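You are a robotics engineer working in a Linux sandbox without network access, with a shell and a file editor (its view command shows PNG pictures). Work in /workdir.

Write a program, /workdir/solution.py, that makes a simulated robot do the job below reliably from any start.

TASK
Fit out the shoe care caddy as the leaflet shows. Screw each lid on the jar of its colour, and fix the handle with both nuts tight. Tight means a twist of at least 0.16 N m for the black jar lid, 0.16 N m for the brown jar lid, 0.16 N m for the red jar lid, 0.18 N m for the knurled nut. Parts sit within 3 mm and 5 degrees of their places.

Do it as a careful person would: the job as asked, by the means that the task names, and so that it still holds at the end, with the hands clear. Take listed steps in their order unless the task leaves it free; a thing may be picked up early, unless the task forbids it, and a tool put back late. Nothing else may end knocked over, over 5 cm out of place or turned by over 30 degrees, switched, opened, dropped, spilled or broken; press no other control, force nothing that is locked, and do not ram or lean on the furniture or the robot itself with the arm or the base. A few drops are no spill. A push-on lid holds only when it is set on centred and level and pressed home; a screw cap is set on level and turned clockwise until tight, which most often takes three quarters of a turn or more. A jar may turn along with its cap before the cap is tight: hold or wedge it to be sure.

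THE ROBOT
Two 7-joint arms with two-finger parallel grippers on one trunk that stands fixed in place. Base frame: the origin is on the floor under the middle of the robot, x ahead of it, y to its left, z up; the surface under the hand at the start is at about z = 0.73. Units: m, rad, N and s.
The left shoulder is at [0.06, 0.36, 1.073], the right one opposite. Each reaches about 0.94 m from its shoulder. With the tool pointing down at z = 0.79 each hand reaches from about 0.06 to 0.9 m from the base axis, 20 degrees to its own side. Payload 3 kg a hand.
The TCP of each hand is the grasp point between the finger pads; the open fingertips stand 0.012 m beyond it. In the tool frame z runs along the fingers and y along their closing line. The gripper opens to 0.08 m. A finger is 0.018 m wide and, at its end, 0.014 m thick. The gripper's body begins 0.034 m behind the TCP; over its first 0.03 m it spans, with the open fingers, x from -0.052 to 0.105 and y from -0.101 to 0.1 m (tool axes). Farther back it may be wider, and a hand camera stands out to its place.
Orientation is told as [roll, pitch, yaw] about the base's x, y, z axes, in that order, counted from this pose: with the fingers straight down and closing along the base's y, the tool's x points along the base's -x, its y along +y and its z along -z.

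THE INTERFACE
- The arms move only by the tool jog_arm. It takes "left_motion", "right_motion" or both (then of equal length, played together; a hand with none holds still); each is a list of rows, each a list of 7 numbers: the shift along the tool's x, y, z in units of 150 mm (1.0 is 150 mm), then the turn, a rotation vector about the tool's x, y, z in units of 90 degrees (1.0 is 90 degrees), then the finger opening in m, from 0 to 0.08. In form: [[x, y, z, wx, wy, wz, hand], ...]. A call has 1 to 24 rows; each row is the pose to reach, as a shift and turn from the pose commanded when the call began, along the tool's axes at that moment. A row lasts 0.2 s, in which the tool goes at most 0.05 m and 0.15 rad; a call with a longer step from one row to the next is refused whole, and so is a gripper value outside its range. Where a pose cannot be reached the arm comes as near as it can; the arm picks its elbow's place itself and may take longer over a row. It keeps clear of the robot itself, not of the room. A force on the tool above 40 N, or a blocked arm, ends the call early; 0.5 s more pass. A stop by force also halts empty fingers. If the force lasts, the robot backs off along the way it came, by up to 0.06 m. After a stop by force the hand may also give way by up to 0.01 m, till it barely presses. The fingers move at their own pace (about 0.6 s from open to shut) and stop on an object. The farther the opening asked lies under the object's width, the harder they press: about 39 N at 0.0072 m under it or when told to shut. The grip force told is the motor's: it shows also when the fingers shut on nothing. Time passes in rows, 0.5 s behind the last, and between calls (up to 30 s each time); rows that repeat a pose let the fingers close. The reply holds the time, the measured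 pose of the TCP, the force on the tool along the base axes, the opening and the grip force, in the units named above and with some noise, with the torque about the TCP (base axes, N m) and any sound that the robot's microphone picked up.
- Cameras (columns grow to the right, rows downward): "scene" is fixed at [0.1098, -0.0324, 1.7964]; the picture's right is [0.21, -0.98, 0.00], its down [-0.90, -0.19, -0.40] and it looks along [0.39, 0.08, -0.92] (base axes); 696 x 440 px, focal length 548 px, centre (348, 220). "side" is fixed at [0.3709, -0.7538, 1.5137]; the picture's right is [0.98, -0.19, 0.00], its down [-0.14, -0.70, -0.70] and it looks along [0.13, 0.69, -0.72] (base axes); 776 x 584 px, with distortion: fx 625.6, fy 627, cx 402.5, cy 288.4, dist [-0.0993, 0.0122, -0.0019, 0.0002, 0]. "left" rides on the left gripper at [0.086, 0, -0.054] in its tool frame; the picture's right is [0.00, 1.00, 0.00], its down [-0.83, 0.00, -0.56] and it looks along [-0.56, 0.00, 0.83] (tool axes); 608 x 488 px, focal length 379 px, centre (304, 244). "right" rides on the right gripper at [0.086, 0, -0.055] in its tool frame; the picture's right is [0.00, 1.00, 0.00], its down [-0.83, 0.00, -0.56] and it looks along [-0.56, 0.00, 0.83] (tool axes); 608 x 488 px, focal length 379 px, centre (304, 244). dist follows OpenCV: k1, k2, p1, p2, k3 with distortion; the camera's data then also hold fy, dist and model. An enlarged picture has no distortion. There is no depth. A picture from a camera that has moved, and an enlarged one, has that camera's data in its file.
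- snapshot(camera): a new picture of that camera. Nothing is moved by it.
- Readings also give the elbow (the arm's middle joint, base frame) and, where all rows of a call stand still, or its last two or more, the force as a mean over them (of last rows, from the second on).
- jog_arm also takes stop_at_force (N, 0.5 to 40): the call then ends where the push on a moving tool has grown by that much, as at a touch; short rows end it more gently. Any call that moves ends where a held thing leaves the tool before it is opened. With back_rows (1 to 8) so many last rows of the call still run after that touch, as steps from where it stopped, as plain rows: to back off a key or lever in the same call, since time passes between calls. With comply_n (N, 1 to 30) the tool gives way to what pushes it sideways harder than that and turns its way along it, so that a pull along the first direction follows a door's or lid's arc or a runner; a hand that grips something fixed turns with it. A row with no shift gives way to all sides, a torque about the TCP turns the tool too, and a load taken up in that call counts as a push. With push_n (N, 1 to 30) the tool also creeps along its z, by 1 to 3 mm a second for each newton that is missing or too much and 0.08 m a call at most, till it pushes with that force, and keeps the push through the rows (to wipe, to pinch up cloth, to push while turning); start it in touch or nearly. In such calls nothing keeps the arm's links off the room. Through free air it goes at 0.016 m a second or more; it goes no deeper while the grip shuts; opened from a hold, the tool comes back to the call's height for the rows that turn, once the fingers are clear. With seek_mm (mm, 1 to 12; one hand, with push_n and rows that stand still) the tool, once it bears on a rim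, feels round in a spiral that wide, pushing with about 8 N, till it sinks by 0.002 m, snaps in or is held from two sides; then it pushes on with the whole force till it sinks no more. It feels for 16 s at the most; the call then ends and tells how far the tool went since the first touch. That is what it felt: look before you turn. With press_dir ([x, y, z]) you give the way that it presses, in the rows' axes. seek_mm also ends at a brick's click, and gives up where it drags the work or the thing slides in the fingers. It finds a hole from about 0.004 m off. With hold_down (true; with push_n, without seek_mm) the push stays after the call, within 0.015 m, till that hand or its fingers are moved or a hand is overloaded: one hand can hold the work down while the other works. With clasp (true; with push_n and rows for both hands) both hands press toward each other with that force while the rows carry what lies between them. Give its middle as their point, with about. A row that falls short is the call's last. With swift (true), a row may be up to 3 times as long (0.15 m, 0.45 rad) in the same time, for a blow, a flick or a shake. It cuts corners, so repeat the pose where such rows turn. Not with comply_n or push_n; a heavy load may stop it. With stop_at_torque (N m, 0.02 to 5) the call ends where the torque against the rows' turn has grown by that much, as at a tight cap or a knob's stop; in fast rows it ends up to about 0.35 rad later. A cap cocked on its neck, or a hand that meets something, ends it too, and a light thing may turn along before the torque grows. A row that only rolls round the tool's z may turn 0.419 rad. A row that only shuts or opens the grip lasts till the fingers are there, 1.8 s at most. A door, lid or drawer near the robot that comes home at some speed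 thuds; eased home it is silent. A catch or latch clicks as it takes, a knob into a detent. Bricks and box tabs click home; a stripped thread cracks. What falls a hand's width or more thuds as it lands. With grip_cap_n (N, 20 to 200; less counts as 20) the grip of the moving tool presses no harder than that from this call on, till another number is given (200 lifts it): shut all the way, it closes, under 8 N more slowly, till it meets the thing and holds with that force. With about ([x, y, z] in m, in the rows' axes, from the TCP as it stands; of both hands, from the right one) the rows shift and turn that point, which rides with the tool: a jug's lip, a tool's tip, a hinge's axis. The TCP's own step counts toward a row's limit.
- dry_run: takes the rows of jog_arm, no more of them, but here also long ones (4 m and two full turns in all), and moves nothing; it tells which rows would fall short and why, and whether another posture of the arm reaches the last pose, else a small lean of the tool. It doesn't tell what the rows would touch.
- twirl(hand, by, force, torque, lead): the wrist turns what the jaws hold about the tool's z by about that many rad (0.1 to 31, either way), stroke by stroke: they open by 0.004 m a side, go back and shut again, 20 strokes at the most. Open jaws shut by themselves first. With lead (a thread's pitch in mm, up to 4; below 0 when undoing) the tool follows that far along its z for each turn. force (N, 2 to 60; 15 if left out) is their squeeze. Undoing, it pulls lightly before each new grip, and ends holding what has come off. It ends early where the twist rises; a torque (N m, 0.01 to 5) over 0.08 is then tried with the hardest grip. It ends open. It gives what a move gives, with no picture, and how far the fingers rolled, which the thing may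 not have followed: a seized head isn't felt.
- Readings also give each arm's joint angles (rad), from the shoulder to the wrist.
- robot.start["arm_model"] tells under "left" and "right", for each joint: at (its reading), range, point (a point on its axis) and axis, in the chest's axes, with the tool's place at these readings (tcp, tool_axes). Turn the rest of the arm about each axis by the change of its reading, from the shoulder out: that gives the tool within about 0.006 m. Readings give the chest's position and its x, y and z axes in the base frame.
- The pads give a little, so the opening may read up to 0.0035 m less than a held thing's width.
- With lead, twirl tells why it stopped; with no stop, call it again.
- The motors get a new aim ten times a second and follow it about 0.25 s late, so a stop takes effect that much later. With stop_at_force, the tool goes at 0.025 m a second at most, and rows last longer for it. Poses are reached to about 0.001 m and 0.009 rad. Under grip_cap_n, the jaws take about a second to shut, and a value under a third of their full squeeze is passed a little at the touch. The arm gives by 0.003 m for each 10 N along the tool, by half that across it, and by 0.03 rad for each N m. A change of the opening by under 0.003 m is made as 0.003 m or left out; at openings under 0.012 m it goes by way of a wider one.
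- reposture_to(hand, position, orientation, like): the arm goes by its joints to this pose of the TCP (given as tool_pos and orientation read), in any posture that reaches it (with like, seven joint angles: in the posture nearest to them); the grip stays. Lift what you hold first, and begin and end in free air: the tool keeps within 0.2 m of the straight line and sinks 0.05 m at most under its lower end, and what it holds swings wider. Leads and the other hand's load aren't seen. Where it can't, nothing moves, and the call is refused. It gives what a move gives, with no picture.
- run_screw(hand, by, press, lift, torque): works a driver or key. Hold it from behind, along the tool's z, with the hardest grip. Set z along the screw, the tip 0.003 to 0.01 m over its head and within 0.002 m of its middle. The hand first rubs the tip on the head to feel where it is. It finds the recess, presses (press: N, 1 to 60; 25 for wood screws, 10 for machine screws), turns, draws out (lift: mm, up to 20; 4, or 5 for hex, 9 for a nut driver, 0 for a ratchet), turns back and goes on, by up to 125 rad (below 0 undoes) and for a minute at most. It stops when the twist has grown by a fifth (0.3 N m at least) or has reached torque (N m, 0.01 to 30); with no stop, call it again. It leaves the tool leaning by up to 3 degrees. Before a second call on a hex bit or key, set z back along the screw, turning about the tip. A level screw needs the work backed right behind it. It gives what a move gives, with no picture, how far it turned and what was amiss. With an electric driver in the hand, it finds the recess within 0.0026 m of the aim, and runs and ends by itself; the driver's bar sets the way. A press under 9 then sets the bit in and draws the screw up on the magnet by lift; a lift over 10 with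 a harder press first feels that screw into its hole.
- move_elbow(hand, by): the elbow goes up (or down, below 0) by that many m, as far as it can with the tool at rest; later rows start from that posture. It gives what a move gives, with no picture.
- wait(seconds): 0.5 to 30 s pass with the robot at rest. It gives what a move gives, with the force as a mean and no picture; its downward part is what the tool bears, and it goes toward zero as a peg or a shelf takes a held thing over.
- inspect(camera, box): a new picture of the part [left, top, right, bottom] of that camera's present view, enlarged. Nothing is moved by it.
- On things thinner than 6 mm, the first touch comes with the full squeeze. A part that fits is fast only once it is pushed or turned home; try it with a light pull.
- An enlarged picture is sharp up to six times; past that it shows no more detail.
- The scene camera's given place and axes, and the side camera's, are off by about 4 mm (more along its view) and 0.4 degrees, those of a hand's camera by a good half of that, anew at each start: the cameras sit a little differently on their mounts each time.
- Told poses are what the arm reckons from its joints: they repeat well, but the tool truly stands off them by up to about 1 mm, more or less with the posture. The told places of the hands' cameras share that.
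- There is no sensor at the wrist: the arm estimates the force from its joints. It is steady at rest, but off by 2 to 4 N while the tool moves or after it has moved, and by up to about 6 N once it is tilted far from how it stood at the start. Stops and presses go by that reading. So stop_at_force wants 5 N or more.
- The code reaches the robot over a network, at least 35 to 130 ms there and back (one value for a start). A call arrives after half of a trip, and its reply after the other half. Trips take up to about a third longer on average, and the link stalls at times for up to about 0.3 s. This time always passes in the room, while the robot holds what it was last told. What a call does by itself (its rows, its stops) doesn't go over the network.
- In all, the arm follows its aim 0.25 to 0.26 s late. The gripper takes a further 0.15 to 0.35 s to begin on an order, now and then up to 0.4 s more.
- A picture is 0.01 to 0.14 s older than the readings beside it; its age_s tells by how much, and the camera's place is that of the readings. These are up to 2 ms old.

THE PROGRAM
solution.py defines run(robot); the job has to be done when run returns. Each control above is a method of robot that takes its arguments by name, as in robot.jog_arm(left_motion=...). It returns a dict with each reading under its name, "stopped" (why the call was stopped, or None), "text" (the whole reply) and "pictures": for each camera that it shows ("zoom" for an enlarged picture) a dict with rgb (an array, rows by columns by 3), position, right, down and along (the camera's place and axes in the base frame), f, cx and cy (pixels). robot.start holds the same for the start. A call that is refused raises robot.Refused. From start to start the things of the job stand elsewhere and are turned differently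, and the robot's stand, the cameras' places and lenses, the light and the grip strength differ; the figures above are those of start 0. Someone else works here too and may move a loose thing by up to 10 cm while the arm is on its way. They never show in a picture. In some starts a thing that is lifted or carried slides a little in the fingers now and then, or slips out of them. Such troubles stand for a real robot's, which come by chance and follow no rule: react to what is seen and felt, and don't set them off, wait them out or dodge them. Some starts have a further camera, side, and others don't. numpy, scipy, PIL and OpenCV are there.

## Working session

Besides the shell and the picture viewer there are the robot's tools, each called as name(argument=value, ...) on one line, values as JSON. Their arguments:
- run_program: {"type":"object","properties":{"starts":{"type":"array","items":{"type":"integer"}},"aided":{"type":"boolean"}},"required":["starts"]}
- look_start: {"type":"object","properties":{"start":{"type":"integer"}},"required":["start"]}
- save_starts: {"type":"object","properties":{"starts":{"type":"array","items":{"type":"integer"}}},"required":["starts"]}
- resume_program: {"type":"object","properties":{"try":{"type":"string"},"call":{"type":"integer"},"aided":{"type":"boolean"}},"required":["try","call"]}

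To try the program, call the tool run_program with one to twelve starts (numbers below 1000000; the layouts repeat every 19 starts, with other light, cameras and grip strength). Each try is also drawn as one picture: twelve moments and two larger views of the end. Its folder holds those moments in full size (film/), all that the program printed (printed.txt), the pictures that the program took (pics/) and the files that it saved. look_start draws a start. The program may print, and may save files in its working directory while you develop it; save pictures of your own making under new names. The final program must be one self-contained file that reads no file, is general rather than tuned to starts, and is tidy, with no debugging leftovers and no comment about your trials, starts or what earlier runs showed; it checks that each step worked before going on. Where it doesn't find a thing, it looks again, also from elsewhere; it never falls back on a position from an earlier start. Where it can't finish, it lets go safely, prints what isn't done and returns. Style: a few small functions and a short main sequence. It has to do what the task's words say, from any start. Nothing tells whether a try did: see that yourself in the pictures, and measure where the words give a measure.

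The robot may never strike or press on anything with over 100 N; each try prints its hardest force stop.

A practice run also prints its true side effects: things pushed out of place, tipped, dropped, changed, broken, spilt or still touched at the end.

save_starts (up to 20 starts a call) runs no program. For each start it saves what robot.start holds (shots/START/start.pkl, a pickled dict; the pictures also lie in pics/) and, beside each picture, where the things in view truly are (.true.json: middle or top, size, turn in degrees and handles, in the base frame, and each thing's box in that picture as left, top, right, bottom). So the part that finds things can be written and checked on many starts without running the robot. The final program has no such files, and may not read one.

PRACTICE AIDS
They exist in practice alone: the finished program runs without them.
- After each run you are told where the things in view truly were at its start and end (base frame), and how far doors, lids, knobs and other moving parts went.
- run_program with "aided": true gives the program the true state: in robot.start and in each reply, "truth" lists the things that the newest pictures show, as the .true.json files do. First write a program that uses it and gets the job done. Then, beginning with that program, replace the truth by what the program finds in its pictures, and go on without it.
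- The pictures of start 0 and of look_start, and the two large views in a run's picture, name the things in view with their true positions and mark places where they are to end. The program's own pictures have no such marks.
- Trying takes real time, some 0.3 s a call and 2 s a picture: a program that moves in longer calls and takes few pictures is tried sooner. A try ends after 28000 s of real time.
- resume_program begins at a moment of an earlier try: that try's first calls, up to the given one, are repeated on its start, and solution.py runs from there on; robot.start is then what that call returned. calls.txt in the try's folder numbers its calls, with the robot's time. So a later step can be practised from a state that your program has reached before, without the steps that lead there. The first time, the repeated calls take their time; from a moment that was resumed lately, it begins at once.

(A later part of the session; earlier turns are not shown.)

```bash
cd /workdir; cat src/g_plan.py; cat src/h_bench.py
```

```text
# ---------------------------------------------------------------- planning

Way = collections.namedtuple("Way", "cost hand hold take put")
NO_WAY = Way(np.inf, None, None, None, None)


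def ranked(bench, poses, opening, obstacles):
    """The tool poses at which the hand points downwards and is clear, with a cost for leaning and for being near things."""
    clear = [T for T in poses if T[2, 2] < -0.55 and clearance(T, opening, obstacles, 0.001) > 0.0003]
    return sorted(((0.006 / max(clearance(moved(T, UP * 0.008), opening, obstacles, 0.008), 0.0003) + 3 * (1 + T[2, 2])
                    + 2 * (clearance(T, opening, [(ROOM, bench.board)], 0.001) < 0), T) for T in clear), key=first)


def effort(hand, T):
    """The posture for a tool pose and what it costs; more on the other hand's side and where the hand has failed before."""
    q, cost = hand.posture(T)
    cost += np.interp(T[1, 3], [0.1, 0.15, 0.24], [0, 0.15, 1.5], right=np.inf) if hand.side == "right" else np.interp(T[1, 3], [-0.3, -0.1], [0.6, 0], left=np.inf)
    return q, cost + sum(np.abs(S - T)[:3, :3].max() < 0.4 and np.abs(S - T)[:3, 3].max() < 0.02 for S in hand.shunned)


def easiest(hand, options, opening, obstacles, like=None):
    """Of ranked poses, the one that suits this hand best and that it can come to from above and from behind.

    With `like`, a tool pose, one is preferred from which the wrist has little to turn."""
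    best, roll = (np.inf, None), None if like is None else hand.posture(like)[0][6]
    for cost, T in options:
        if cost < best[0]:
            q, awkward = effort(hand, T)
            cost += awkward + (0 if roll is None else 0.15 * abs(q[6] - roll))
            ways = [back(T, 0.03), back(T, 0.06), moved(T, UP * 0.03), moved(T, UP * 0.08), back(T, 0.12)]
            if (cost < best[0] and all(clearance(way, opening, obstacles, 0.001) > 0 for way in ways)
                    and all(np.isfinite(hand.posture(way)[1]) for way in (ways[-1], at_least(ways[-1], ALOFT), moved(T, UP * 0.12)))):
                best = cost, T
    return best


def landings(bench, part, goal, hold):
    """Ranked tool poses that put a part so held on the goal; better ones leave it in view, and a lid room to turn."""
    def hidden(T):
        marks = place(T @ inv(hold.T), part.shape.top - 0.055 * UP * (part.shape is DAUBER))
        return np.any([shape.hides(place(inv(S), marks), place(inv(S) @ T, MOUNT[:3, 3])) for shape, S in bench.things(part, part.on)
                       if shape in (CADDY, DAUBER)], 0).mean()

    def cramped(T):
        turned_on = (about(T[:3, 3], UP * angle) @ T for angle in (-0.5, -0.2, 0.2, 0.5) if part.shape is LID)
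        return sum(clearance(other, 0.066, bench.round_lid(part), 0.004) < 0.003 for other in turned_on)

    options = ranked(bench, [goal @ S @ hold.T for S in part.turns], hold.width + 0.006, bench.obstacles(part, part.on))
    return sorted(((cost + 3 * hidden(T) + 2 * cramped(T), T) for cost, T in options), key=first)


def grips(bench, part, hold):
    """Ranked tool poses that give this hold on the part as it lies."""
    return ranked(bench, [part.T @ S @ hold.T for S in part.turns], hold.gape, bench.obstacles(part))


def plan(bench, part):
    """The cheapest way for one hand to take the part straight to its spot."""
    best = NO_WAY
    for hold in sorted(part.holds, key=first):
        takes = grips(bench, part, hold) if hold.cost + 1.5 < best.cost else []
        puts = landings(bench, part, bench.over(part), hold) if takes and hold.cost + takes[0][0] + 0.75 < best.cost else []
        for hand in bench.hands:
            put_cost, put = easiest(hand, puts, hold.width + 0.006, bench.obstacles(part, part.on))
            take_cost, take = easiest(hand, takes if put is not None else [], hold.gape, bench.obstacles(part), put)
            best = min(best, Way(hold.cost + take_cost + put_cost, hand, hold, take, put), key=first)
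    return best


def endings(bench, part, hand):
    """The ways in which a hand that had got the part could put it on its spot, cheapest first."""
    ways = (Way(hold.cost + cost, hand, hold, None, put) for hold in part.holds for cost, put in
            [easiest(hand, landings(bench, part, bench.over(part), hold), hold.width + 0.006, bench.obstacles(part, part.on))])
    return sorted((way for way in ways if way.put is not None), key=first)[:5]


def meetings(bench, giver, other, point):
    """Poses of the giving hand that show a point of its load over the board's front, with both hands pointing inwards.

    `other`, the taking hand's pose, and the point are in the giver's tool frame."""
    apart = unit(UP - other[:3, 2])
    for yaw, roll in itertools.product((0, -0.6, 0.6), np.arange(12) * np.pi / 6):
        R = turn(UP * yaw) @ turn([np.sign(giver.points[0, 1]) * np.pi / 2, 0, 0]) @ turn(UP * roll) @ raised(apart)
        if max(R[2, 2], R[2] @ other[:3, 2]) < 0.1:
            yield 2 + R[2, 2] + R[2] @ other[:3, 2] + abs(yaw) / 2, pose(place(bench.board, [-0.11, 0, 0.25]) - R @ point, R)


def handover(bench, part, giver, held, width, ways):
    """The best of the other hand's `ways` on from the giver's fingers, and the pose at which the giver is to offer the part."""
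    best, fixed = (NO_WAY, None), bench.obstacles(part) + [(ROOM, bench.board)]
    pairs = [(way, held @ S @ way.hold.T) for way in ways for S in part.turns[::1 + len(part.turns) // 20]]
    pairs = [(way.cost + 0.01 / room + other[2, 2], way, other) for way, other in pairs if other[2, 2] < 0.6
             for room in [clearance(other, way.hold.gape, body(np.eye(4), width + 0.007))] if room > 0.003]
    for cost, way, other in sorted(pairs, key=first)[:8]:
        if all(clearance(back(other, away), way.hold.gape, body(back(np.eye(4), gone), width + 0.007)) > 0.002
               for away, gone in ((0.02, 0), (0.05, 0), (0, 0.02), (0, 0.05))):
            for lean, T in meetings(bench, giver, other, place(held, part.shape.middle)):
                total = cost + lean + sum(hand.posture(back(S, away))[1] for hand, S in ((giver, T), (way.hand, T @ other)) for away in (0, 0.12)) / 2
                if total < best[0].cost and min(clearance(T, width, fixed), clearance(T @ other, 0.08, fixed)) > 0.01:
                    best = way._replace(cost=total, take=T @ other), T
    return best


def picks(bench, part):
    """The ways in which a hand can pick the part up at all, cheapest first."""
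    options = [(hold, takes) for hold in part.holds + part.spare for takes in [grips(bench, part, hold)] if takes]
    options = sorted(options, key=lambda option: option[0].cost + option[1][0][0])[:150]
    ways = (Way(hold.cost + cost, hand, hold, take, None) for hold, takes in options for hand in bench.hands
            for cost, take in [easiest(hand, takes, hold.gape, bench.obstacles(part))])
    return sorted((way for way in ways if way.take is not None), key=first)


def plan_handover(bench, part, options):
    """The best of these picks from which the other hand can take the part on to its spot."""
    best = NO_WAY
    for giver, taker in (bench.hands, bench.hands[::-1]):
        ways = endings(bench, part, taker)
        for pick in [pick for pick in options if pick.hand is giver and ways][:40]:
            if pick.cost + ways[0].cost + 3.5 < best.cost:
                onward = handover(bench, part, giver, inv(pick.hold.T), pick.hold.width, ways)[0]
                best = min(best, pick._replace(cost=pick.cost + onward.cost), key=first)
    return best


def cells(points):
    return np.clip((points[:, :2] + [0.2, 0.8]) / 0.002, 0, 799).astype(np.int32)


def relief(bench, part):
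    """Maps of how high things stand, each wider than the last; a loose thing is allowed for everywhere."""
    heights = np.zeros((800, 800), np.float32)
    solids = [place(T, solid.corners) for shape, T in bench.things(part) for solid in shape.solids]
    for corners in sorted(solids, key=lambda corners: corners[:, 2].max()):
        cv2.fillConvexPoly(heights, cv2.convexHull(cells(corners)[:, ::-1].copy()), corners[:, 2].max())
    return [cv2.dilate(np.maximum(heights, bench.board[2, 3] + 0.046), np.ones((size, size))) for size in range(1, 14, 2)]


def arch(bench, hand, part, goal):
    """Tool poses that take the held part to above a tool pose: low, so round tall things rather than over them."""
    maps, direct = relief(bench, part), hand.arc(goal)
    points = np.vstack([place(hand.held, part.shape.cloud), fingers(round(hand.opening * 1000)).cloud, PALM.cloud])

    def lowest(T):
        cloud, heights = place(T, points), maps[min(int(np.linalg.norm((T - goal)[:2, 3]) / 0.008), 6)]
        return T[2, 3] + 0.012 + np.max(heights[tuple(cells(cloud).T)] - cloud[:, 2])

    bulge, paths = np.minimum(2.5 * np.sin(np.linspace(0, np.pi, len(direct))), 1), []
    for aside, twist in itertools.product((0, -0.03, -0.06, -0.09, -0.12, 0.05, 0.1), (0, 0.3, -0.3)):
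        path = [pose(T[:3, 3] + aside * share * bench.board[:3, 0], turn(UP * twist * share) @ T[:3, :3]) for T, share in zip(direct, bulge)]
        need = [lowest(T) for T in path]
        need[0], need[-1] = max(need[0], hand.T[2, 3]), max(need[-1], goal[2, 3])
        need = [min(max(need[:k + 2]), max(need[max(k - 1, 0):])) for k in range(len(path))]
        outside = np.mean([max(-0.14 - bench.on_board(part, T @ hand.held)[0], 0) for T in path])
        paths.append((max(need) + np.mean(need) + 0.4 * abs(aside) + 0.05 * abs(twist) + 2 * outside,
                      [moved(T, UP * (height - T[2, 3])) for T, height in zip(path, need)]))
    return next(path for _, path in sorted(paths, key=first) if path is paths[0][1]
                or all(hand.posture(T)[1] < 2 and clearance(T, 0.08, [(ROOM, bench.board)]) > 0 for T in path[3:-3:3]))


def free_spots(bench, part, R=np.eye(3)):
    """Poses on the board at which the part, turned by R, has room: in front, or away from the edge if it rolls easily."""
    middle = [(0.25, 0), (-0.25, 0)] * (part.shape is DAUBER)
    for y, x in [*middle, *itertools.product((0, 0.055, -0.055, 0.17, -0.17, 0.25, 0.33), (-0.125, -0.188))]:
        T = bench.board @ pose([x, y, 0]) @ resting(part.shape, R)
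        if spacing(part.shape, T, bench.obstacles(part)[2:]) > 0.008:
            yield T


def flat_spots(bench, part):
    """Free poses at which the part rests on the side that is lowest now, those first at which it lies along the board."""
    axis = np.argmax(np.abs(part.T[2, :3]))
    turns = [turn(UP * yaw) @ raised(np.eye(3)[axis] * np.sign(part.T[2, axis])) for yaw in np.arange(4) * np.pi / 2]
    return (T for R in sorted(turns, key=lambda R: np.ptp(part.shape.cloud @ R[0])) for T in free_spots(bench, part, R))


def footings(part, held):
    """Turns at which a part so held can be let go to land on its foot, with a cost for tilt, for lean and for lying across the board."""
    turns = [(lean, downward(yaw, lean) @ held[:3, :3]) for yaw in np.arange(8) * np.pi / 4 for lean in np.arange(-2, 7) * 0.15]
    return sorted(((4 * max(tilt(R) - 0.15, 0) + abs(lean) + 20 * (part.sides < 5) * np.ptp(part.shape.cloud @ R[0]), R) for lean, R in turns
                   if tilt(R) < 0.85 and part.shape not in (LONG, SHORT, DAUBER)), key=first)


def standing_spots(bench, part, held):
    return (T for _, R in footings(part, held) for T in free_spots(bench, part, R))


def roomier(bench, part):
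    """A short level shift, of those that are free for the part and not towards the table's edge, that gives room to take it."""
    obstacles = bench.obstacles(part)
    poses = [(T, hold.gape) for hold in part.spare for S in part.turns for T in [part.T @ S @ hold.T] if T[2, 2] < -0.92 and abs(T[2, 1]) < 0.3]
    poses = [(T, gape) for T, gape in poses if clearance(T, gape, obstacles[:2], 0.001) > 0]

    def free(shift):
        return (bench.on_board(part, moved(part.T, shift))[0] > min(bench.on_board(part, part.T)[0] - 0.001, -0.17)
                and all(spacing(part.shape, moved(part.T, share * shift + UP * 0.003), obstacles) > -0.001 for share in (0.3, 0.6, 1)))

    def room(shift):
        gaps = sorted(max(clearance(moved(T, shift), gape, obstacles[2:], 0.005), 0) for T, gape in poses[::1 + len(poses) // 100])
        return sum(gaps[-5:]) + 0.3 * spacing(part.shape, moved(part.T, shift), obstacles[2:]) - 0.08 * np.linalg.norm(shift)

    shifts = (bench.board[:3, :3] @ [x, y, 0] / 1000 for x in (0, -8, 8, -18, 18, -30, 30, -60, 60) for y in (0, -12, 12, -30, 30, -60, 60) if x or y)
    return max(filter(free, shifts), key=room, default=None)


def route(bench, part):
    """A way for the part and what follows the take.

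    That is to "insert" it, to "stand" it where it can be taken better, to "pass" it to the other hand, or to "lay" it in a free place."""
    way = plan(bench, part)
    if way.hand:
        return way, "insert"
    options = picks(bench, part)
    stands = [(way.cost + cost, way) for way in options for cost, _ in footings(part, inv(way.hold.T))[:1]]
    if stands:
        return min(stands, key=first)[1], "stand"
    way = plan_handover(bench, part, options)
    return (way, "pass") if way.hand else ((options + [NO_WAY])[0], "lay")


# ---------------------------------------------------------------- the bench

class Bench:
    """The two hands and what they know of the things on the table."""

    def __init__(self, robot):
        self.robot, self.parts = robot, kit()
        self.hands = self.right, self.left = Hand(robot, "right"), Hand(robot, "left")
        self.board = self.caddy = None
        self.shoved, self.offering = False, []

    def things(self, *but):
        return [(CADDY, self.caddy)] + [(part.shape, part.T) for part in self.parts if part not in but and part.T is not None] + self.offering

    def obstacles(self, *but):
        return [(BOARD, self.board), (TABLE, self.board), (RACKS, self.board), *self.things(*but)]

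    def beside(self, part, *but):
        """The things that a part cannot be inside of."""
        return self.things(part, *but) + [(RACKS, self.board)] * (part.shape not in (LONG, SHORT, DAUBER))

    def round_lid(self, lid):
        """What stands high enough to be in the way of fingers that turn a lid."""
        return [thing for thing in self.things(lid, lid.on) if thing[0] not in (LONG, SHORT, BRUSH, BLOCK)]

    def goal(self, part):
        """Where the part is to go: on the part that takes it, if there is one."""
        return part.on.T @ inv(part.on.spot) @ part.spot if part.on else self.caddy @ part.spot

    def over(self, part):
        """Where the part is let go."""
        return moved(self.goal(part), UP * part.drop)

    def use(self, hand):
        """Park the other hand, out of this one's way, unless it holds something."""
        for other in self.hands:
            if other is not hand and other.held is None and np.linalg.norm(other.T[:3, 3] - PARKED[other.side][:3, 3]) > 0.02:
                other.travel(PARKED[other.side], 0.08)
        return hand

    def find_caddy(self):
        hand = self.use(self.right)
        for y in (0, -0.15, 0.1):
            hand.travel(vantage(np.array([0.52, y, TOP]), 0.48, 0, 0.25), 0.08)
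            views = [hand.look()]
            guesses = Sweep(views, [0.25, -0.4, TOP], [0.9, 0.4, TOP]).search(CADDY, np.arange(-0.6, 0.61, 0.03), 1)
            share, T = max((fit(CADDY, T, views, 0.005, (0.01, 0.01, 0.001, 0.002, 0.002, 0.05))[::-1] for T in guesses[:4]), key=first)
            if share > 0.65:
                return T
        raise Trouble("the caddy is not to be seen")

    def calibrate(self, hand):
        """From views of the caddy all round, find how the camera sits on the hand and what colour it gives the board."""
        views = self.use(hand).look_round(place(self.caddy, [-0.01, 0, 0.02]), 0.3, self.board)
        spread = (0.01, 0.01, 0.004, 0.002, 0.002, 0.03)
        for reach in (0.004, 0.002, 0.007):
            for view in views:
                view.T = view.told
            T, share = fit(CADDY, fit(CADDY, self.caddy, views, reach, spread)[0], views, 0.003, spread, mount=(0.002, 0.004))
            if share > 0.7:
                self.board = self.caddy = T
                wood = place(T, np.mgrid[-0.2:0.1:0.02, -0.38:0.38:0.02, 0:1].reshape(3, -1).T)
                hand.wood = np.median(np.vstack([view.tints(wood[view.shows(wood, self.things())]) for view in views]), 0)
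                hand.correction = inv(views[0].told) @ views[0].T
                for view in views:
                    view.wood = hand.wood
                return views
        raise Trouble(f"the {hand.side} camera does not agree with itself about the caddy")

    def on_board(self, part, T):
        """Where the middle of the part at this pose is, as x and y in the board's frame."""
        return place(inv(self.board) @ T, part.shape.middle)[:2]

    def look_at(self, x, y, distance, hand=None):
        """Views of a place given in the board's frame, by the hand on that side unless one is named."""
        target = place(self.board, [np.clip(x, -0.2, 0.06), np.clip(y, -0.4, 0.34), 0])
        return self.use(hand or (self.left if target[1] > 0.02 else self.right)).look_round(target, distance, self.board)

    def sweep(self, views, x=0.0, y=0.0, reach=0.6):
        return Sweep(views, self.board[:3, 3] + [max(x - reach, -0.3), max(y - reach, -0.65), -0.011],
                     self.board[:3, 3] + [min(x + reach, 0.36), min(y + reach, 0.58), 0])

    def survey(self):
        """Find the caddy, then the parts, large ones first."""
        self.board = self.caddy = self.find_caddy()
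        for hand, y in zip(self.hands, (-0.28, 0.28)):
            hand.surveyed = self.calibrate(hand) + self.look_at(-0.07, y, 0.41, hand)
        sweep = self.sweep(self.right.surveyed + self.left.surveyed)
        for part in sorted(self.parts, key=lambda part: -part.shape.radius):
            score, T = locate(part, sweep, self.beside(part))
            part.T, part.sure = T if score > 0.4 else None, score > 0.62 and tilt(T) < 0.4

    def spot(self, part, views, guess, reach, *but):
        """The best score and pose for a part, however it may lie, within reach of a guess; `but` are parts of unknown place."""
        others, (x, y) = self.beside(part, *but), self.on_board(part, guess)
        bare = part.shape is LID and judge(part.on, part.on.T, views, self.things(part, part.on, *but))[0] > 0.58
        apart, maps = others if bare else self.beside(part, part.on, *but), [news(view, others) for view in views]
        hunted = itertools.islice(distinct(part, hunt(part.shape, views, maps, place(self.board, [x, y, 0]), reach)), 12)
        found = [judge(part, T, views, apart) for T in (guess, self.goal(part))] + [locate(part, self.sweep(views, x, y, reach), others)]
        found += [judge(part, T, views, apart if part.shape is LID else others) for T in hunted]

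        def merit(score, T):
            novelty = agreement(part.shape, T[None, :3, :3], place(T, [part.shape.middle]), views, maps, 0.003)[0]
            return score + 0.5 * max(novelty - 0.2, 0) - 0.1 * (spacing(part.shape, T, self.obstacles(part)) > 0.006), T

        found = [merit(score, T) for score, T in found if score > 0.2 and spacing(part.shape, T, self.obstacles()[:2]) > -0.004]
        score, T = max(found + [(0.0, guess)], key=first)
        if score < 0.3:
            return 0.0, guess
        best = climb(part, turn_over(part, judge(part, T, views, apart), views, apart), views, apart)
        return max(score, best[0]) if views[0].former else best[0], best[1]

    def strayed(self, part, views):
        """The other loose parts that the views should show where they were, but do not."""
        return [other for other in self.parts if other is not part and other.T is not None and not other.inside
                and len(nearest(views, other.T[:3, 3], self.things())) > 2 and judge(other, other.T, views, self.things(other, part))[0] < 0.5]

    def leads(self, part):
        """Poses at which a part may be, each with the score that a closer look has to give it."""
        last = self.caddy if part.T is None else part.T
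        if part.T is not None:
            yield last, 0.68
        again = (self.use(hand).look_again() for hand in self.hands[::-1 if last[1, 3] > 0.02 else 1])
        anew = (self.look_at(x, y, 0.4) for x in (-0.12, 0.15) for y in (0.3, 0, -0.3))
        for views in itertools.chain(again, anew):
            self.track(views, part)
            score, T = self.spot(part, views, last, 1.0, *self.strayed(part, views))
            if score > 0.45:
                yield T, np.clip(1.2 - score, 0.48, 0.64)

    def search(self, part):
        """Find a part anew, and those next to it that it may have pushed. A place that turns up again needs less proof."""
        earlier = []
        for guess, enough in self.leads(part):
            views = self.look_at(*self.on_board(part, guess), 0.27)
            self.track(views, part)
            strayed = self.strayed(part, views)
            score, T = self.spot(part, views, guess, part.shape.radius + 0.06, *strayed)
            earlier.append(place(T, part.shape.middle))
            if score + 0.08 * sum(np.linalg.norm(point - earlier[-1]) < 0.005 for point in earlier[:-1]) > enough:
                part.T, part.sure = T, True
                part.inside = part.shape not in (LID, NUT) and self.within(part, 0.009, 12)
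                for other in strayed:
                    if np.linalg.norm((other.T - T)[:3, 3]) < 0.15:
                        score, found = self.spot(other, views, other.T, other.shape.radius + 0.05)
                        other.T, other.sure = found if score > 0.5 else other.T, score > 0.68
                return
        raise Trouble(f"the {part.name} is not to be seen")

    def confirm(self, part, guess, views):
        """Measure a part near a guess, whose height and tilt stand unless the views plainly tell otherwise."""
        others = self.things(part, part.on) if part.shape is LID else self.things(part)
        guess = levelled(guess, part.shape.middle) if tilt(guess) < 0.05 else guess
        T, share = refit(part.shape, guess, views, (0.003, 0.003, 0.0002, 0.002, 0.002, 0.1), (0.005, 0.005, 0.004, 0.05, 0.05, 0.1), others)
        part.sure = share > part.proof
        part.T = T if part.sure else guess
        part.inside = part.inside and part.sure and self.within(part, 0.009, 12)
        if not part.sure:
            part.proof = max(part.proof - 0.06, 0.42)
            raise Trouble(f"the {part.name} is not where it should be")

    def update(self, part, views, *but):
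        """Follow a part that may have been slid a little, if the views show it well enough."""
        T, share = fit(part.shape, part.T, views, 0.004, (0.003, 0.003, 0.0002, 0.002, 0.002, 0.05), self.things(part, *but))
        part.T = T if share > 0.5 else part.T

    def shift_caddy(self, T):
        for part in self.parts:
            if part.inside:
                part.T = T @ inv(self.caddy) @ part.T
        self.caddy = T

    def track(self, views, *but, reaches=(0.002, 0.006, 0.015)):
        """Measure the caddy anew, as it may have been shoved, and move along what is in it; tells whether it was seen."""
        for reach in reaches:
            T, share = fit(CADDY, self.caddy, views, reach, (reach, reach, 0.0005, 0.002, 0.002, 5 * reach), self.things(*but)[1:])
            if share > 0.6:
                self.shift_caddy(T)
                return True
        return False

    def review(self):
        """Measure the caddy and the loose parts in it from all round."""
        views = self.look_at(0, 0, 0.3)
        if not self.track(views):
            self.shift_caddy(self.find_caddy())
            self.track(views)
        self.shoved = False
        for part in self.parts:
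            if part.inside and part.shape is BLOCK:
                self.update(part, views)
            elif part.inside and part.shape in (LID, SPONGE, BRUSH, DAUBER):
                with contextlib.suppress(Trouble):
                    self.confirm(part, part.T, views)

    def miss(self, part):
        """The shift and the turn that would take the part's middle to its place in the caddy."""
        goal = self.caddy @ part.spot
        swings = [turn_of((goal @ S)[:3, :3] @ part.T[:3, :3].T) for S in part.turns]
        swing = min(swings, key=np.linalg.norm) if len(swings) < 5 else unit(np.cross(part.T[:3, 2], UP)) * tilt(part.T)
        return place(goal, part.shape.middle) - place(part.T, part.shape.middle), swing

    def within(self, part, distance, degrees):
        shift, swing = self.miss(part)
        return np.linalg.norm(shift * [1, 1, part.shape is not LID]) < distance and np.linalg.norm(swing) < np.radians(degrees)
```

```bash
cd /workdir; cat src/i_steps.py
```

```text
# ---------------------------------------------------------------- handling

def in_hand(bench, hand, part, views):
    """Measure the held part in the tool frame: it is about as it was, unless it fits plainly better slid between the pads."""
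    if hand.opening < 0.002:
        hand.held = None
        raise Trouble(f"the {part.name} has slipped out of the fingers")
    views = [view.on_tool(bench.things(part)) for view in views]
    shape = SQUEEZED if part.shape is SPONGE and hand.width > 0.05 else part.shape
    hand.held = refit(shape, hand.held, views, (0.001, 0.0005, 0.0005, 0.004, 0.006, 0.004), (0.01, 0.001, 0.01, 0.02, 0.15, 0.02),
                      hinge=inv(hand.held)[:3, 3])[0]
    part.T = hand.T @ hand.held


def take(bench, part, way):
    """Come up to the part, looking at it on the way, and grip it."""
    hand, hold = bench.use(way.hand), way.hold
    hand.shunned.append(way.take)
    hand.travel(back(way.take, 0.12), hold.gape)
    views = [hand.look()]
    hand.jog(back(way.take, 0.06), rest=1)
    bench.confirm(part, way.take @ inv(hold.T), views + [hand.look()])
    grip = part.T @ hold.T
    if np.linalg.norm(grip[:3, 3] - way.take[:3, 3]) > 0.003 and clearance(grip, hold.gape, bench.obstacles(part)) < 0:
        raise Trouble(f"the {part.name} needs another hold")
    part.sure = part.inside = False
    hand.jog([back(grip, 0.04), grip], stop_at_force=8, rest=1)
    if np.linalg.norm(grip[:3, 3] - hand.T[:3, 3]) > 0.003:
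        raise Trouble(f"the fingers met something on their way to the {part.name}")
    hand.jog(hand.T, 0.0, rest=2)
    if not 0.5 * hold.width < hand.opening < hold.width + 0.003:
        raise Trouble(f"the fingers did not close on the {part.name}")
    hand.held, hand.width = inv(hand.T) @ part.T, hold.width
    hand.shunned.pop()
    in_hand(bench, hand, part, [hand.look()])
    return hand


def carry(bench, hand, part, goal):
    """Bring the held part over whatever is in the way and down to a tool pose; gives two views taken on the way down."""
    views = []
    for leg in (arch(bench, hand, part, goal), goal):
        stopped = hand.jog(leg, step=0.025, rest=2)
        part.T = hand.T @ hand.held
        if stopped or hand.opening < 0.002:
            raise Trouble(f"the {part.name} did not get there: {stopped}")
        views.append(hand.look())
    in_hand(bench, hand, part, views[-1:])
    return views


def lower(hand, path, feel=0, short=0.007):
    """Go down a path as far as a touch allows, feeling for the way on within `feel` mm; tells whether at most `short` is left."""
    tare = hand.force
    hand.jog(path, step=0.005, stop_at_force=10, rest=1)
    if feel and hand.opening > 0.002 and hand.T[2, 3] > path[-1][2, 3] + short:
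        hand.jog(hand.T, rest=1, push_n=10, seek_mm=feel, press_dir=(-hand.T[2, :3]).tolist())
        hand.jog(hand.bearing(tare, 0), exact=True)
    return hand.T[2, 3] < path[-1][2, 3] + short


def withdraw(bench, hand, part):
    """Draw the hand off and see where the part has come to rest."""
    views, start, guess = [], hand.T, part.T
    for away in (0.05, 0.12):
        hand.jog(back(start, away), rest=2)
        views.append(hand.look())
    bench.shoved = part.inside and not bench.track(views)
    bench.confirm(part, guess, views)


def let_go(hand, part):
    part.T, hand.held = hand.T @ hand.held, None
    hand.release(hand.width + 0.007)


def way_in(part):
    """The last stretch to a part's spot, as poses in the spot's frame.

    The long divider comes down askew between the studs; a short one is laid against the long one before it meets the front wall."""
    if part.shape is LONG:
        steps = [(0, 38, 0.25), (0, 38, 0)]
    elif part.shape is SHORT:
        steps = [(-2.5, 52, 0), (-2.5, 40, 0), (1.3, 39, 0), (1.3, 27, 0)]
    else:
        steps = [(0, 1000 * part.drop + height, 0) for height in ((25, 12) if part.shape in (LID, NUT) else (46, 38))]
    return [pose([x / 1000, 0, z / 1000], turn(UP * yaw)) for x, z, yaw in [*steps, (steps[-1][0], 1000 * part.drop, 0)]]


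def centre(bench, hand, dauber):
    """Draw the block to its place by a held dauber that stands in it, going past by as much as the dauber can lean."""
    dauber.T = hand.T @ hand.held
    shift = bench.miss(dauber)[0] * [1, 1, 0]
    goal = moved(hand.T, shift)
    if np.linalg.norm(shift) > 0.0012:
        hand.jog(moved(goal, 0.002 * unit(shift)), stop_at_force=10, rest=1)
        hand.settle(goal, 0.0005)


def insert(bench, hand, part, put):
    """Carry the held part to the caddy, lower it onto its spot and let go."""
    facing = min(part.turns, key=lambda S: np.linalg.norm((bench.goal(part) @ S - put @ hand.held)[:3, :3]))
    steps = way_in(part)
    hand.shunned.append(put)
    views = carry(bench, hand, part, bench.goal(part) @ steps[0] @ facing @ inv(hand.held))
    for feel in (3, 4.5, 6):
        for view in views:
            view.screens.append((part.shape, view.told @ inv(MOUNT) @ hand.held))
        bench.shoved = not bench.track(views, part)
        if bench.shoved:
            raise Trouble("the caddy is not where it was")
        if part.shape is DAUBER:
            bench.update(part.on, views, part)
        path = [bench.goal(part) @ step @ facing @ inv(hand.held) for step in steps]
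        ends = (moved(path[-1], UP * lift) for lift in np.arange(5) * 0.001)
        path[-1] = next((T for T in ends if clearance(moved(T, UP * 0.001), hand.opening + 0.004, bench.obstacles(part, part.on)) > 0), None)
        if path[-1] is None:
            raise Trouble(f"the {part.name} sits badly in the fingers")
        hand.jog(path[0])
        hand.settle(path[1])
        if lower(hand, path[2:], feel, 0.003) if part.shape is NUT else lower(hand, path[2:], feel * (part.drop < 0)):
            hand.shunned.pop()
            if part.shape is DAUBER:
                centre(bench, hand, part)
            let_go(hand, part)
            part.T = part.T @ inv(facing)
            part.T[2, 3] = part.T[2, 3] if part.shape in (LID, NUT) else bench.goal(part)[2, 3]
            return
        part.T = hand.T @ hand.held
        hand.jog(moved(hand.T, UP * (path[0][2, 3] - hand.T[2, 3])), rest=2)
        views = [hand.look()]
        in_hand(bench, hand, part, views)
    raise Trouble(f"the {part.name} does not go in")


def set_down(bench, hand, part, spots):
    """Put the held part on the first of these places that the hand can get to."""
    for spot in spots:
        options = landings(bench, part, moved(spot, UP * 0.002), Hold(0, inv(hand.held), hand.width, hand.width))
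        put = easiest(hand, options, hand.width + 0.006, bench.obstacles(part), hand.T)[1]
        if put is not None:
            spot = put @ hand.held
            carry(bench, hand, part, moved(put, UP * 0.04))
            lower(hand, [moved(spot @ inv(hand.held), -UP * 0.004)])
            let_go(hand, part)
            return withdraw(bench, hand, part)
    raise Trouble(f"there is no room to set the {part.name} down")


def pass_on(bench, giver, part):
    """Hand the held part over to the other hand; gives that hand's way."""
    taker = next(hand for hand in bench.hands if hand is not giver)
    planned = giver.held
    way, offer = handover(bench, part, giver, planned, giver.width, endings(bench, part, taker))
    if offer is None:
        raise Trouble(f"the {part.name} cannot be handed over")
    carry(bench, giver, part, offer)
    bench.offering = body(giver.T, giver.opening)
    take(bench, part, way._replace(take=part.T @ inv(offer @ planned) @ way.take))
    giver.held, bench.offering = None, []
    giver.release(giver.width + 0.007)
    giver.jog(back(giver.T, 0.12))
    bench.use(taker)
    return way


def slide(bench, part, motion):
    """Press on top of the part with the fingertips and slide it by this motion."""
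    middle, obstacles, opening = place(part.T, part.shape.middle), bench.obstacles(part), 0.02 if part.shape is SPONGE else 0.0
    columns = ((pose(middle + UP * height, downward(yaw)) for height in np.arange(TIP, 0.1, 0.0005)) for yaw in np.arange(12) * np.pi / 6)
    poses = [next(T for T in column if clearance(T, opening, [(part.shape, part.T)]) > 0.001) for column in columns]
    options = ranked(bench, [T for T in poses if clearance(motion @ T, opening, obstacles) > 0], opening, obstacles)
    (_, touch), hand = min(((easiest(hand, options, opening, obstacles), hand) for hand in bench.hands), key=lambda pair: pair[0][0])
    if touch is None:
        raise Trouble(f"no hand can get at the {part.name}")
    bench.use(hand).travel(moved(touch, UP * 0.06), opening)
    hand.jog(moved(touch, UP * 0.005), stop_at_force=8, rest=2)
    tare = hand.force
    hand.jog(moved(hand.T, -UP * 0.007), step=0.002, rest=1)
    for _ in range(2):
        hand.jog(hand.bearing(tare, 6), exact=True, rest=1)
    goal = motion @ hand.T
    if np.linalg.norm((goal - hand.T)[:3, 3]) > 0.006:
        hand.jog(goal, step=0.004, push_n=8)
    elif not hand.jog(goal, step=0.005, stop_at_force=15, rest=1):
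        hand.settle(goal, 0.0005)
    hand.jog(moved(hand.T, UP * 0.01), exact=True)
    hand.jog(moved(hand.T, UP * 0.01), 0.06)
    part.T = motion @ part.T
    withdraw(bench, hand, part)


def nudge(bench, part):
    """Slide a part that is nearly in its place the rest of the way."""
    shift, swing = bench.miss(part)
    slide(bench, part, pose(shift * [1, 1, 0]) @ about(place(part.T, part.shape.middle), UP * swing[2]))


def move(bench, part):
    """Take the part and put it on its spot, or first on a place from which that is possible."""
    way, step = route(bench, part)
    if not way.hand:
        shift, part.sure = roomier(bench, part), False
        if shift is None:
            raise Trouble(f"no hand can take the {part.name} as it lies")
        return slide(bench, part, pose(shift))
    seated = part.shape in (LID, NUT) and bench.within(part, 0.011, 8) or part.shape is DAUBER and part.inside
    hand = take(bench, part, way)
    if step == "stand":
        return set_down(bench, hand, part, standing_spots(bench, part, hand.held))
    if step == "lay":
        return set_down(bench, hand, part, flat_spots(bench, part))
    if step == "pass":
        way = pass_on(bench, hand, part)
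    if seated:
        if part.shape is DAUBER:
            centre(bench, hand, part)
        let_go(hand, part)
    else:
        insert(bench, way.hand, part, way.put)
    if part.shape in (LID, NUT):
        (screw_lid if part.shape is LID else screw_nut)(bench, way.hand, part)
    part.inside = True
    withdraw(bench, way.hand, part)


# ---------------------------------------------------------------- screwing

PITCH = 0.004
WIDE = 0.063


def gaze(bench, hand, part):
    """Measure a part that is being screwed on, and the caddy; gives the part's height over its seat."""
    views = [hand.look()]
    bench.track(views, reaches=(0.002,))
    part.T, share = refit(part.shape, levelled(part.T, part.shape.middle), views, (0.002, 0.002, 0.0007, 0.004, 0.004, 0.001),
                          (0.004, 0.004, 0.005, 0.02, 0.02, 0.001), bench.things(part, part.on))
    if share < 0.35:
        raise Trouble(f"the {part.name} is not where it should be")
    if part.on:
        part.on.T[:2, 3] = part.T[:2, 3]
    return part.T[2, 3] - (bench.caddy @ part.spot)[2, 3]


def lid_hold(bench, point, yaw):
    """The tool pose that holds a lid standing on this point, with the fingertips clear of the dividers."""
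    return pose([*point[:2], max(point[2] + 0.0075, bench.caddy[2, 3] + 0.0553) + TIP], downward(yaw))


def window(bench, hand, lid):
    """The yaws, in clockwise order, through which the open hand can turn round the seated lid."""
    def free(angle):
        T = lid_hold(bench, (bench.caddy @ lid.spot)[:3, 3], heading(hand.T) + angle)
        return (hand.range[6, 0] + 0.2 < hand.q[6] - hand.sign * angle < hand.range[6, 1] - 0.2
                and clearance(T, WIDE, bench.round_lid(lid), 0.004) > 0.003)

    runs = [list(run) for clear, run in itertools.groupby(np.arange(2.2, -2.2, -0.03), free) if clear]
    runs = [run for run in runs if len(run) > 7 and run[0] > -0.25 and run[-1] < 0.25]
    if not runs:
        raise Trouble(f"the hand has no room to turn the {lid.name}")
    return heading(hand.T) + np.linspace(runs[0][0], runs[0][-1], 2 + int(len(runs[0]) * 0.22))[:20]


def stroke(bench, hand, lid, yaws, push):
    """Grip the lid, slide its jar to the middle, press and turn, then open and turn back; gives the turn that it counts for."""
    tare, seat = hand.force, (bench.caddy @ lid.spot)[:3, 3]
    grip, centred = (lid_hold(bench, [*point[:2], lid.T[2, 3]], yaws[0]) for point in (lid.T[:3, 3], seat))
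    hand.jog([grip, grip, grip, centred, moved(centred, -UP * GIVE * push)], [WIDE, 0, 0, 0, 0], step=0.004, rest=1, exact=True)
    if abs(hand.opening - 0.055) > 0.003:
        raise Trouble(f"the fingers did not close on the {lid.name}")
    start = hand.bearing(tare, push)
    path = [moved(about(start[:3, 3], UP * angle) @ start, UP * PITCH * angle / (2 * np.pi)) for angle in yaws - yaws[0]]
    stopped = hand.jog(path, rest=1, exact=True, stop_at_torque=0.45)
    turned_by = -turn_of(hand.T[:3, :3] @ start[:3, :3].T)[2]
    lid.T[:3, 3] = *seat[:2], max(lid.T[2, 3] - PITCH * turned_by / (2 * np.pi), seat[2])
    eased = pose([*seat[:2], hand.T[2, 3]], hand.T[:3, :3])
    way_back = [lid_hold(bench, lid.T[:3, 3], yaw) for yaw in (yaws[0] - turned_by / 2, yaws[0])]
    hand.jog([eased, eased, eased, eased, *way_back], [0, 0, WIDE, WIDE, WIDE, WIDE], rest=1, exact=True)
    return max(turned_by, 1.3 if stopped else 0.2)


def screw_lid(bench, hand, lid):
    """Turn the lid till it sinks no more. Near its seat, press so hard that only a tight lid takes the jar along."""
    hand.jog(lid_hold(bench, lid.T[:3, 3], heading(hand.T)), WIDE, rest=1)
    yaws = window(bench, hand, lid)
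    hand.jog([lid_hold(bench, lid.T[:3, 3], yaw) for yaw in np.linspace(heading(hand.T), yaws[0], 3)], rest=1)
    level, idle = gaze(bench, hand, lid), 0.0
    while level > 0.0035 or idle < 2.5:
        if idle > 10 or level > 0.012:
            raise Trouble(f"the {lid.name} does not run down")
        due = idle + 1.25
        while idle < due:
            idle += stroke(bench, hand, lid, yaws, 20 if level <= 0.0035 or idle > 2.5 else 9)
        height = gaze(bench, hand, lid)
        if height < level - 0.0005:
            level, idle = height, 0.0
    for _ in range(3):
        if not bench.within(lid, 0.001, 5):
            stroke(bench, hand, lid, yaws[:1], 0)
            gaze(bench, hand, lid)


def screw_nut(bench, hand, nut):
    """Run the nut down, centring the hand on it between the spells."""
    gaze(bench, hand, nut)
    for spell in range(12):
        hand.jog(pose(nut.T[:3, 3] + UP * nut.holds[0].T[2, 3], downward(heading(hand.T))), rest=1)
        held = inv(hand.T) @ nut.T
        stopped = hand.read(bench.robot.twirl(hand=hand.side, by=9.0 if spell else 5.0, force=15, torque=0.3, lead=1.0))["stopped"]
        hand.jaws, nut.T = hand.opening, hand.T @ held
        if gaze(bench, hand, nut) < 0.002 and stopped and "torque asked" in stopped:
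            return
    raise Trouble("the nut does not get tight")


# ---------------------------------------------------------------- the job

def back_off(bench, part, home=None):
    """Draw the empty hands up, and have a hand that still holds the part set it down: where it came from, or where there is room."""
    bench.offering = []
    for hand in sorted(bench.hands, key=lambda hand: hand.held is not None):
        hand.jog(hand.T, rest=3)
        if hand.held is not None and hand.opening > 0.002:
            homes = [home] if home is not None and tilt(home) < 0.05 else []
            with contextlib.suppress(Trouble, bench.robot.Refused):
                set_down(bench, bench.use(hand), part, itertools.chain(homes, standing_spots(bench, part, hand.held), flat_spots(bench, part)))
        hand.held = None
        if hand.T[2, 3] < ALOFT - 0.03 or hand.T[2, 2] > -0.9:
            hand.jog(hand.T, min(max(hand.jaws, hand.opening + 0.008), 0.08), rest=2)
            hand.jog(back(hand.T, 0.06), stop_at_force=15)


def fit_in(bench, part):
    """Get one part onto its spot, finding it anew after each mishap."""
    trims, troubles = 0, collections.Counter()
    for _ in range(20):
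        home = part.T
        try:
            if bench.shoved:
                bench.review()
            elif not part.sure:
                bench.search(part)
            elif not part.inside:
                move(bench, part)
            elif trims < 3 and not bench.within(part, part.slack, 3.5):
                trims += 1
                (move if part.shape in (LID, NUT, DAUBER) else nudge)(bench, part)
            else:
                shift, swing = bench.miss(part)
                print(f"{part.name}: {1000 * np.linalg.norm(shift):.1f} mm and {np.degrees(np.linalg.norm(swing)):.1f} degrees off its place")
                return
        except (Trouble, bench.robot.Refused) as trouble:
            print(trouble)
            back_off(bench, part, home)
            troubles[str(trouble)] += 1
            if troubles[str(trouble)] > (1 if "not to be seen" in str(trouble) else 4):
                break
    raise Trouble(f"the {part.name} could not be fitted")


def run(robot):
    bench = Bench(robot)
    try:
        bench.survey()
        for index, part in enumerate(bench.parts):
            if part.shape is HANDLE:
                bench.review()
                for earlier in bench.parts[:index]:
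                    if not (earlier.inside and bench.within(earlier, 0.0022, 4)):
                        fit_in(bench, earlier)
            fit_in(bench, part)
    except (Trouble, robot.Refused) as trouble:
        print(f"Stopping: {trouble}. Not done: {', '.join(part.name for part in bench.parts if not part.inside)}.")
    bench.use(None)
```

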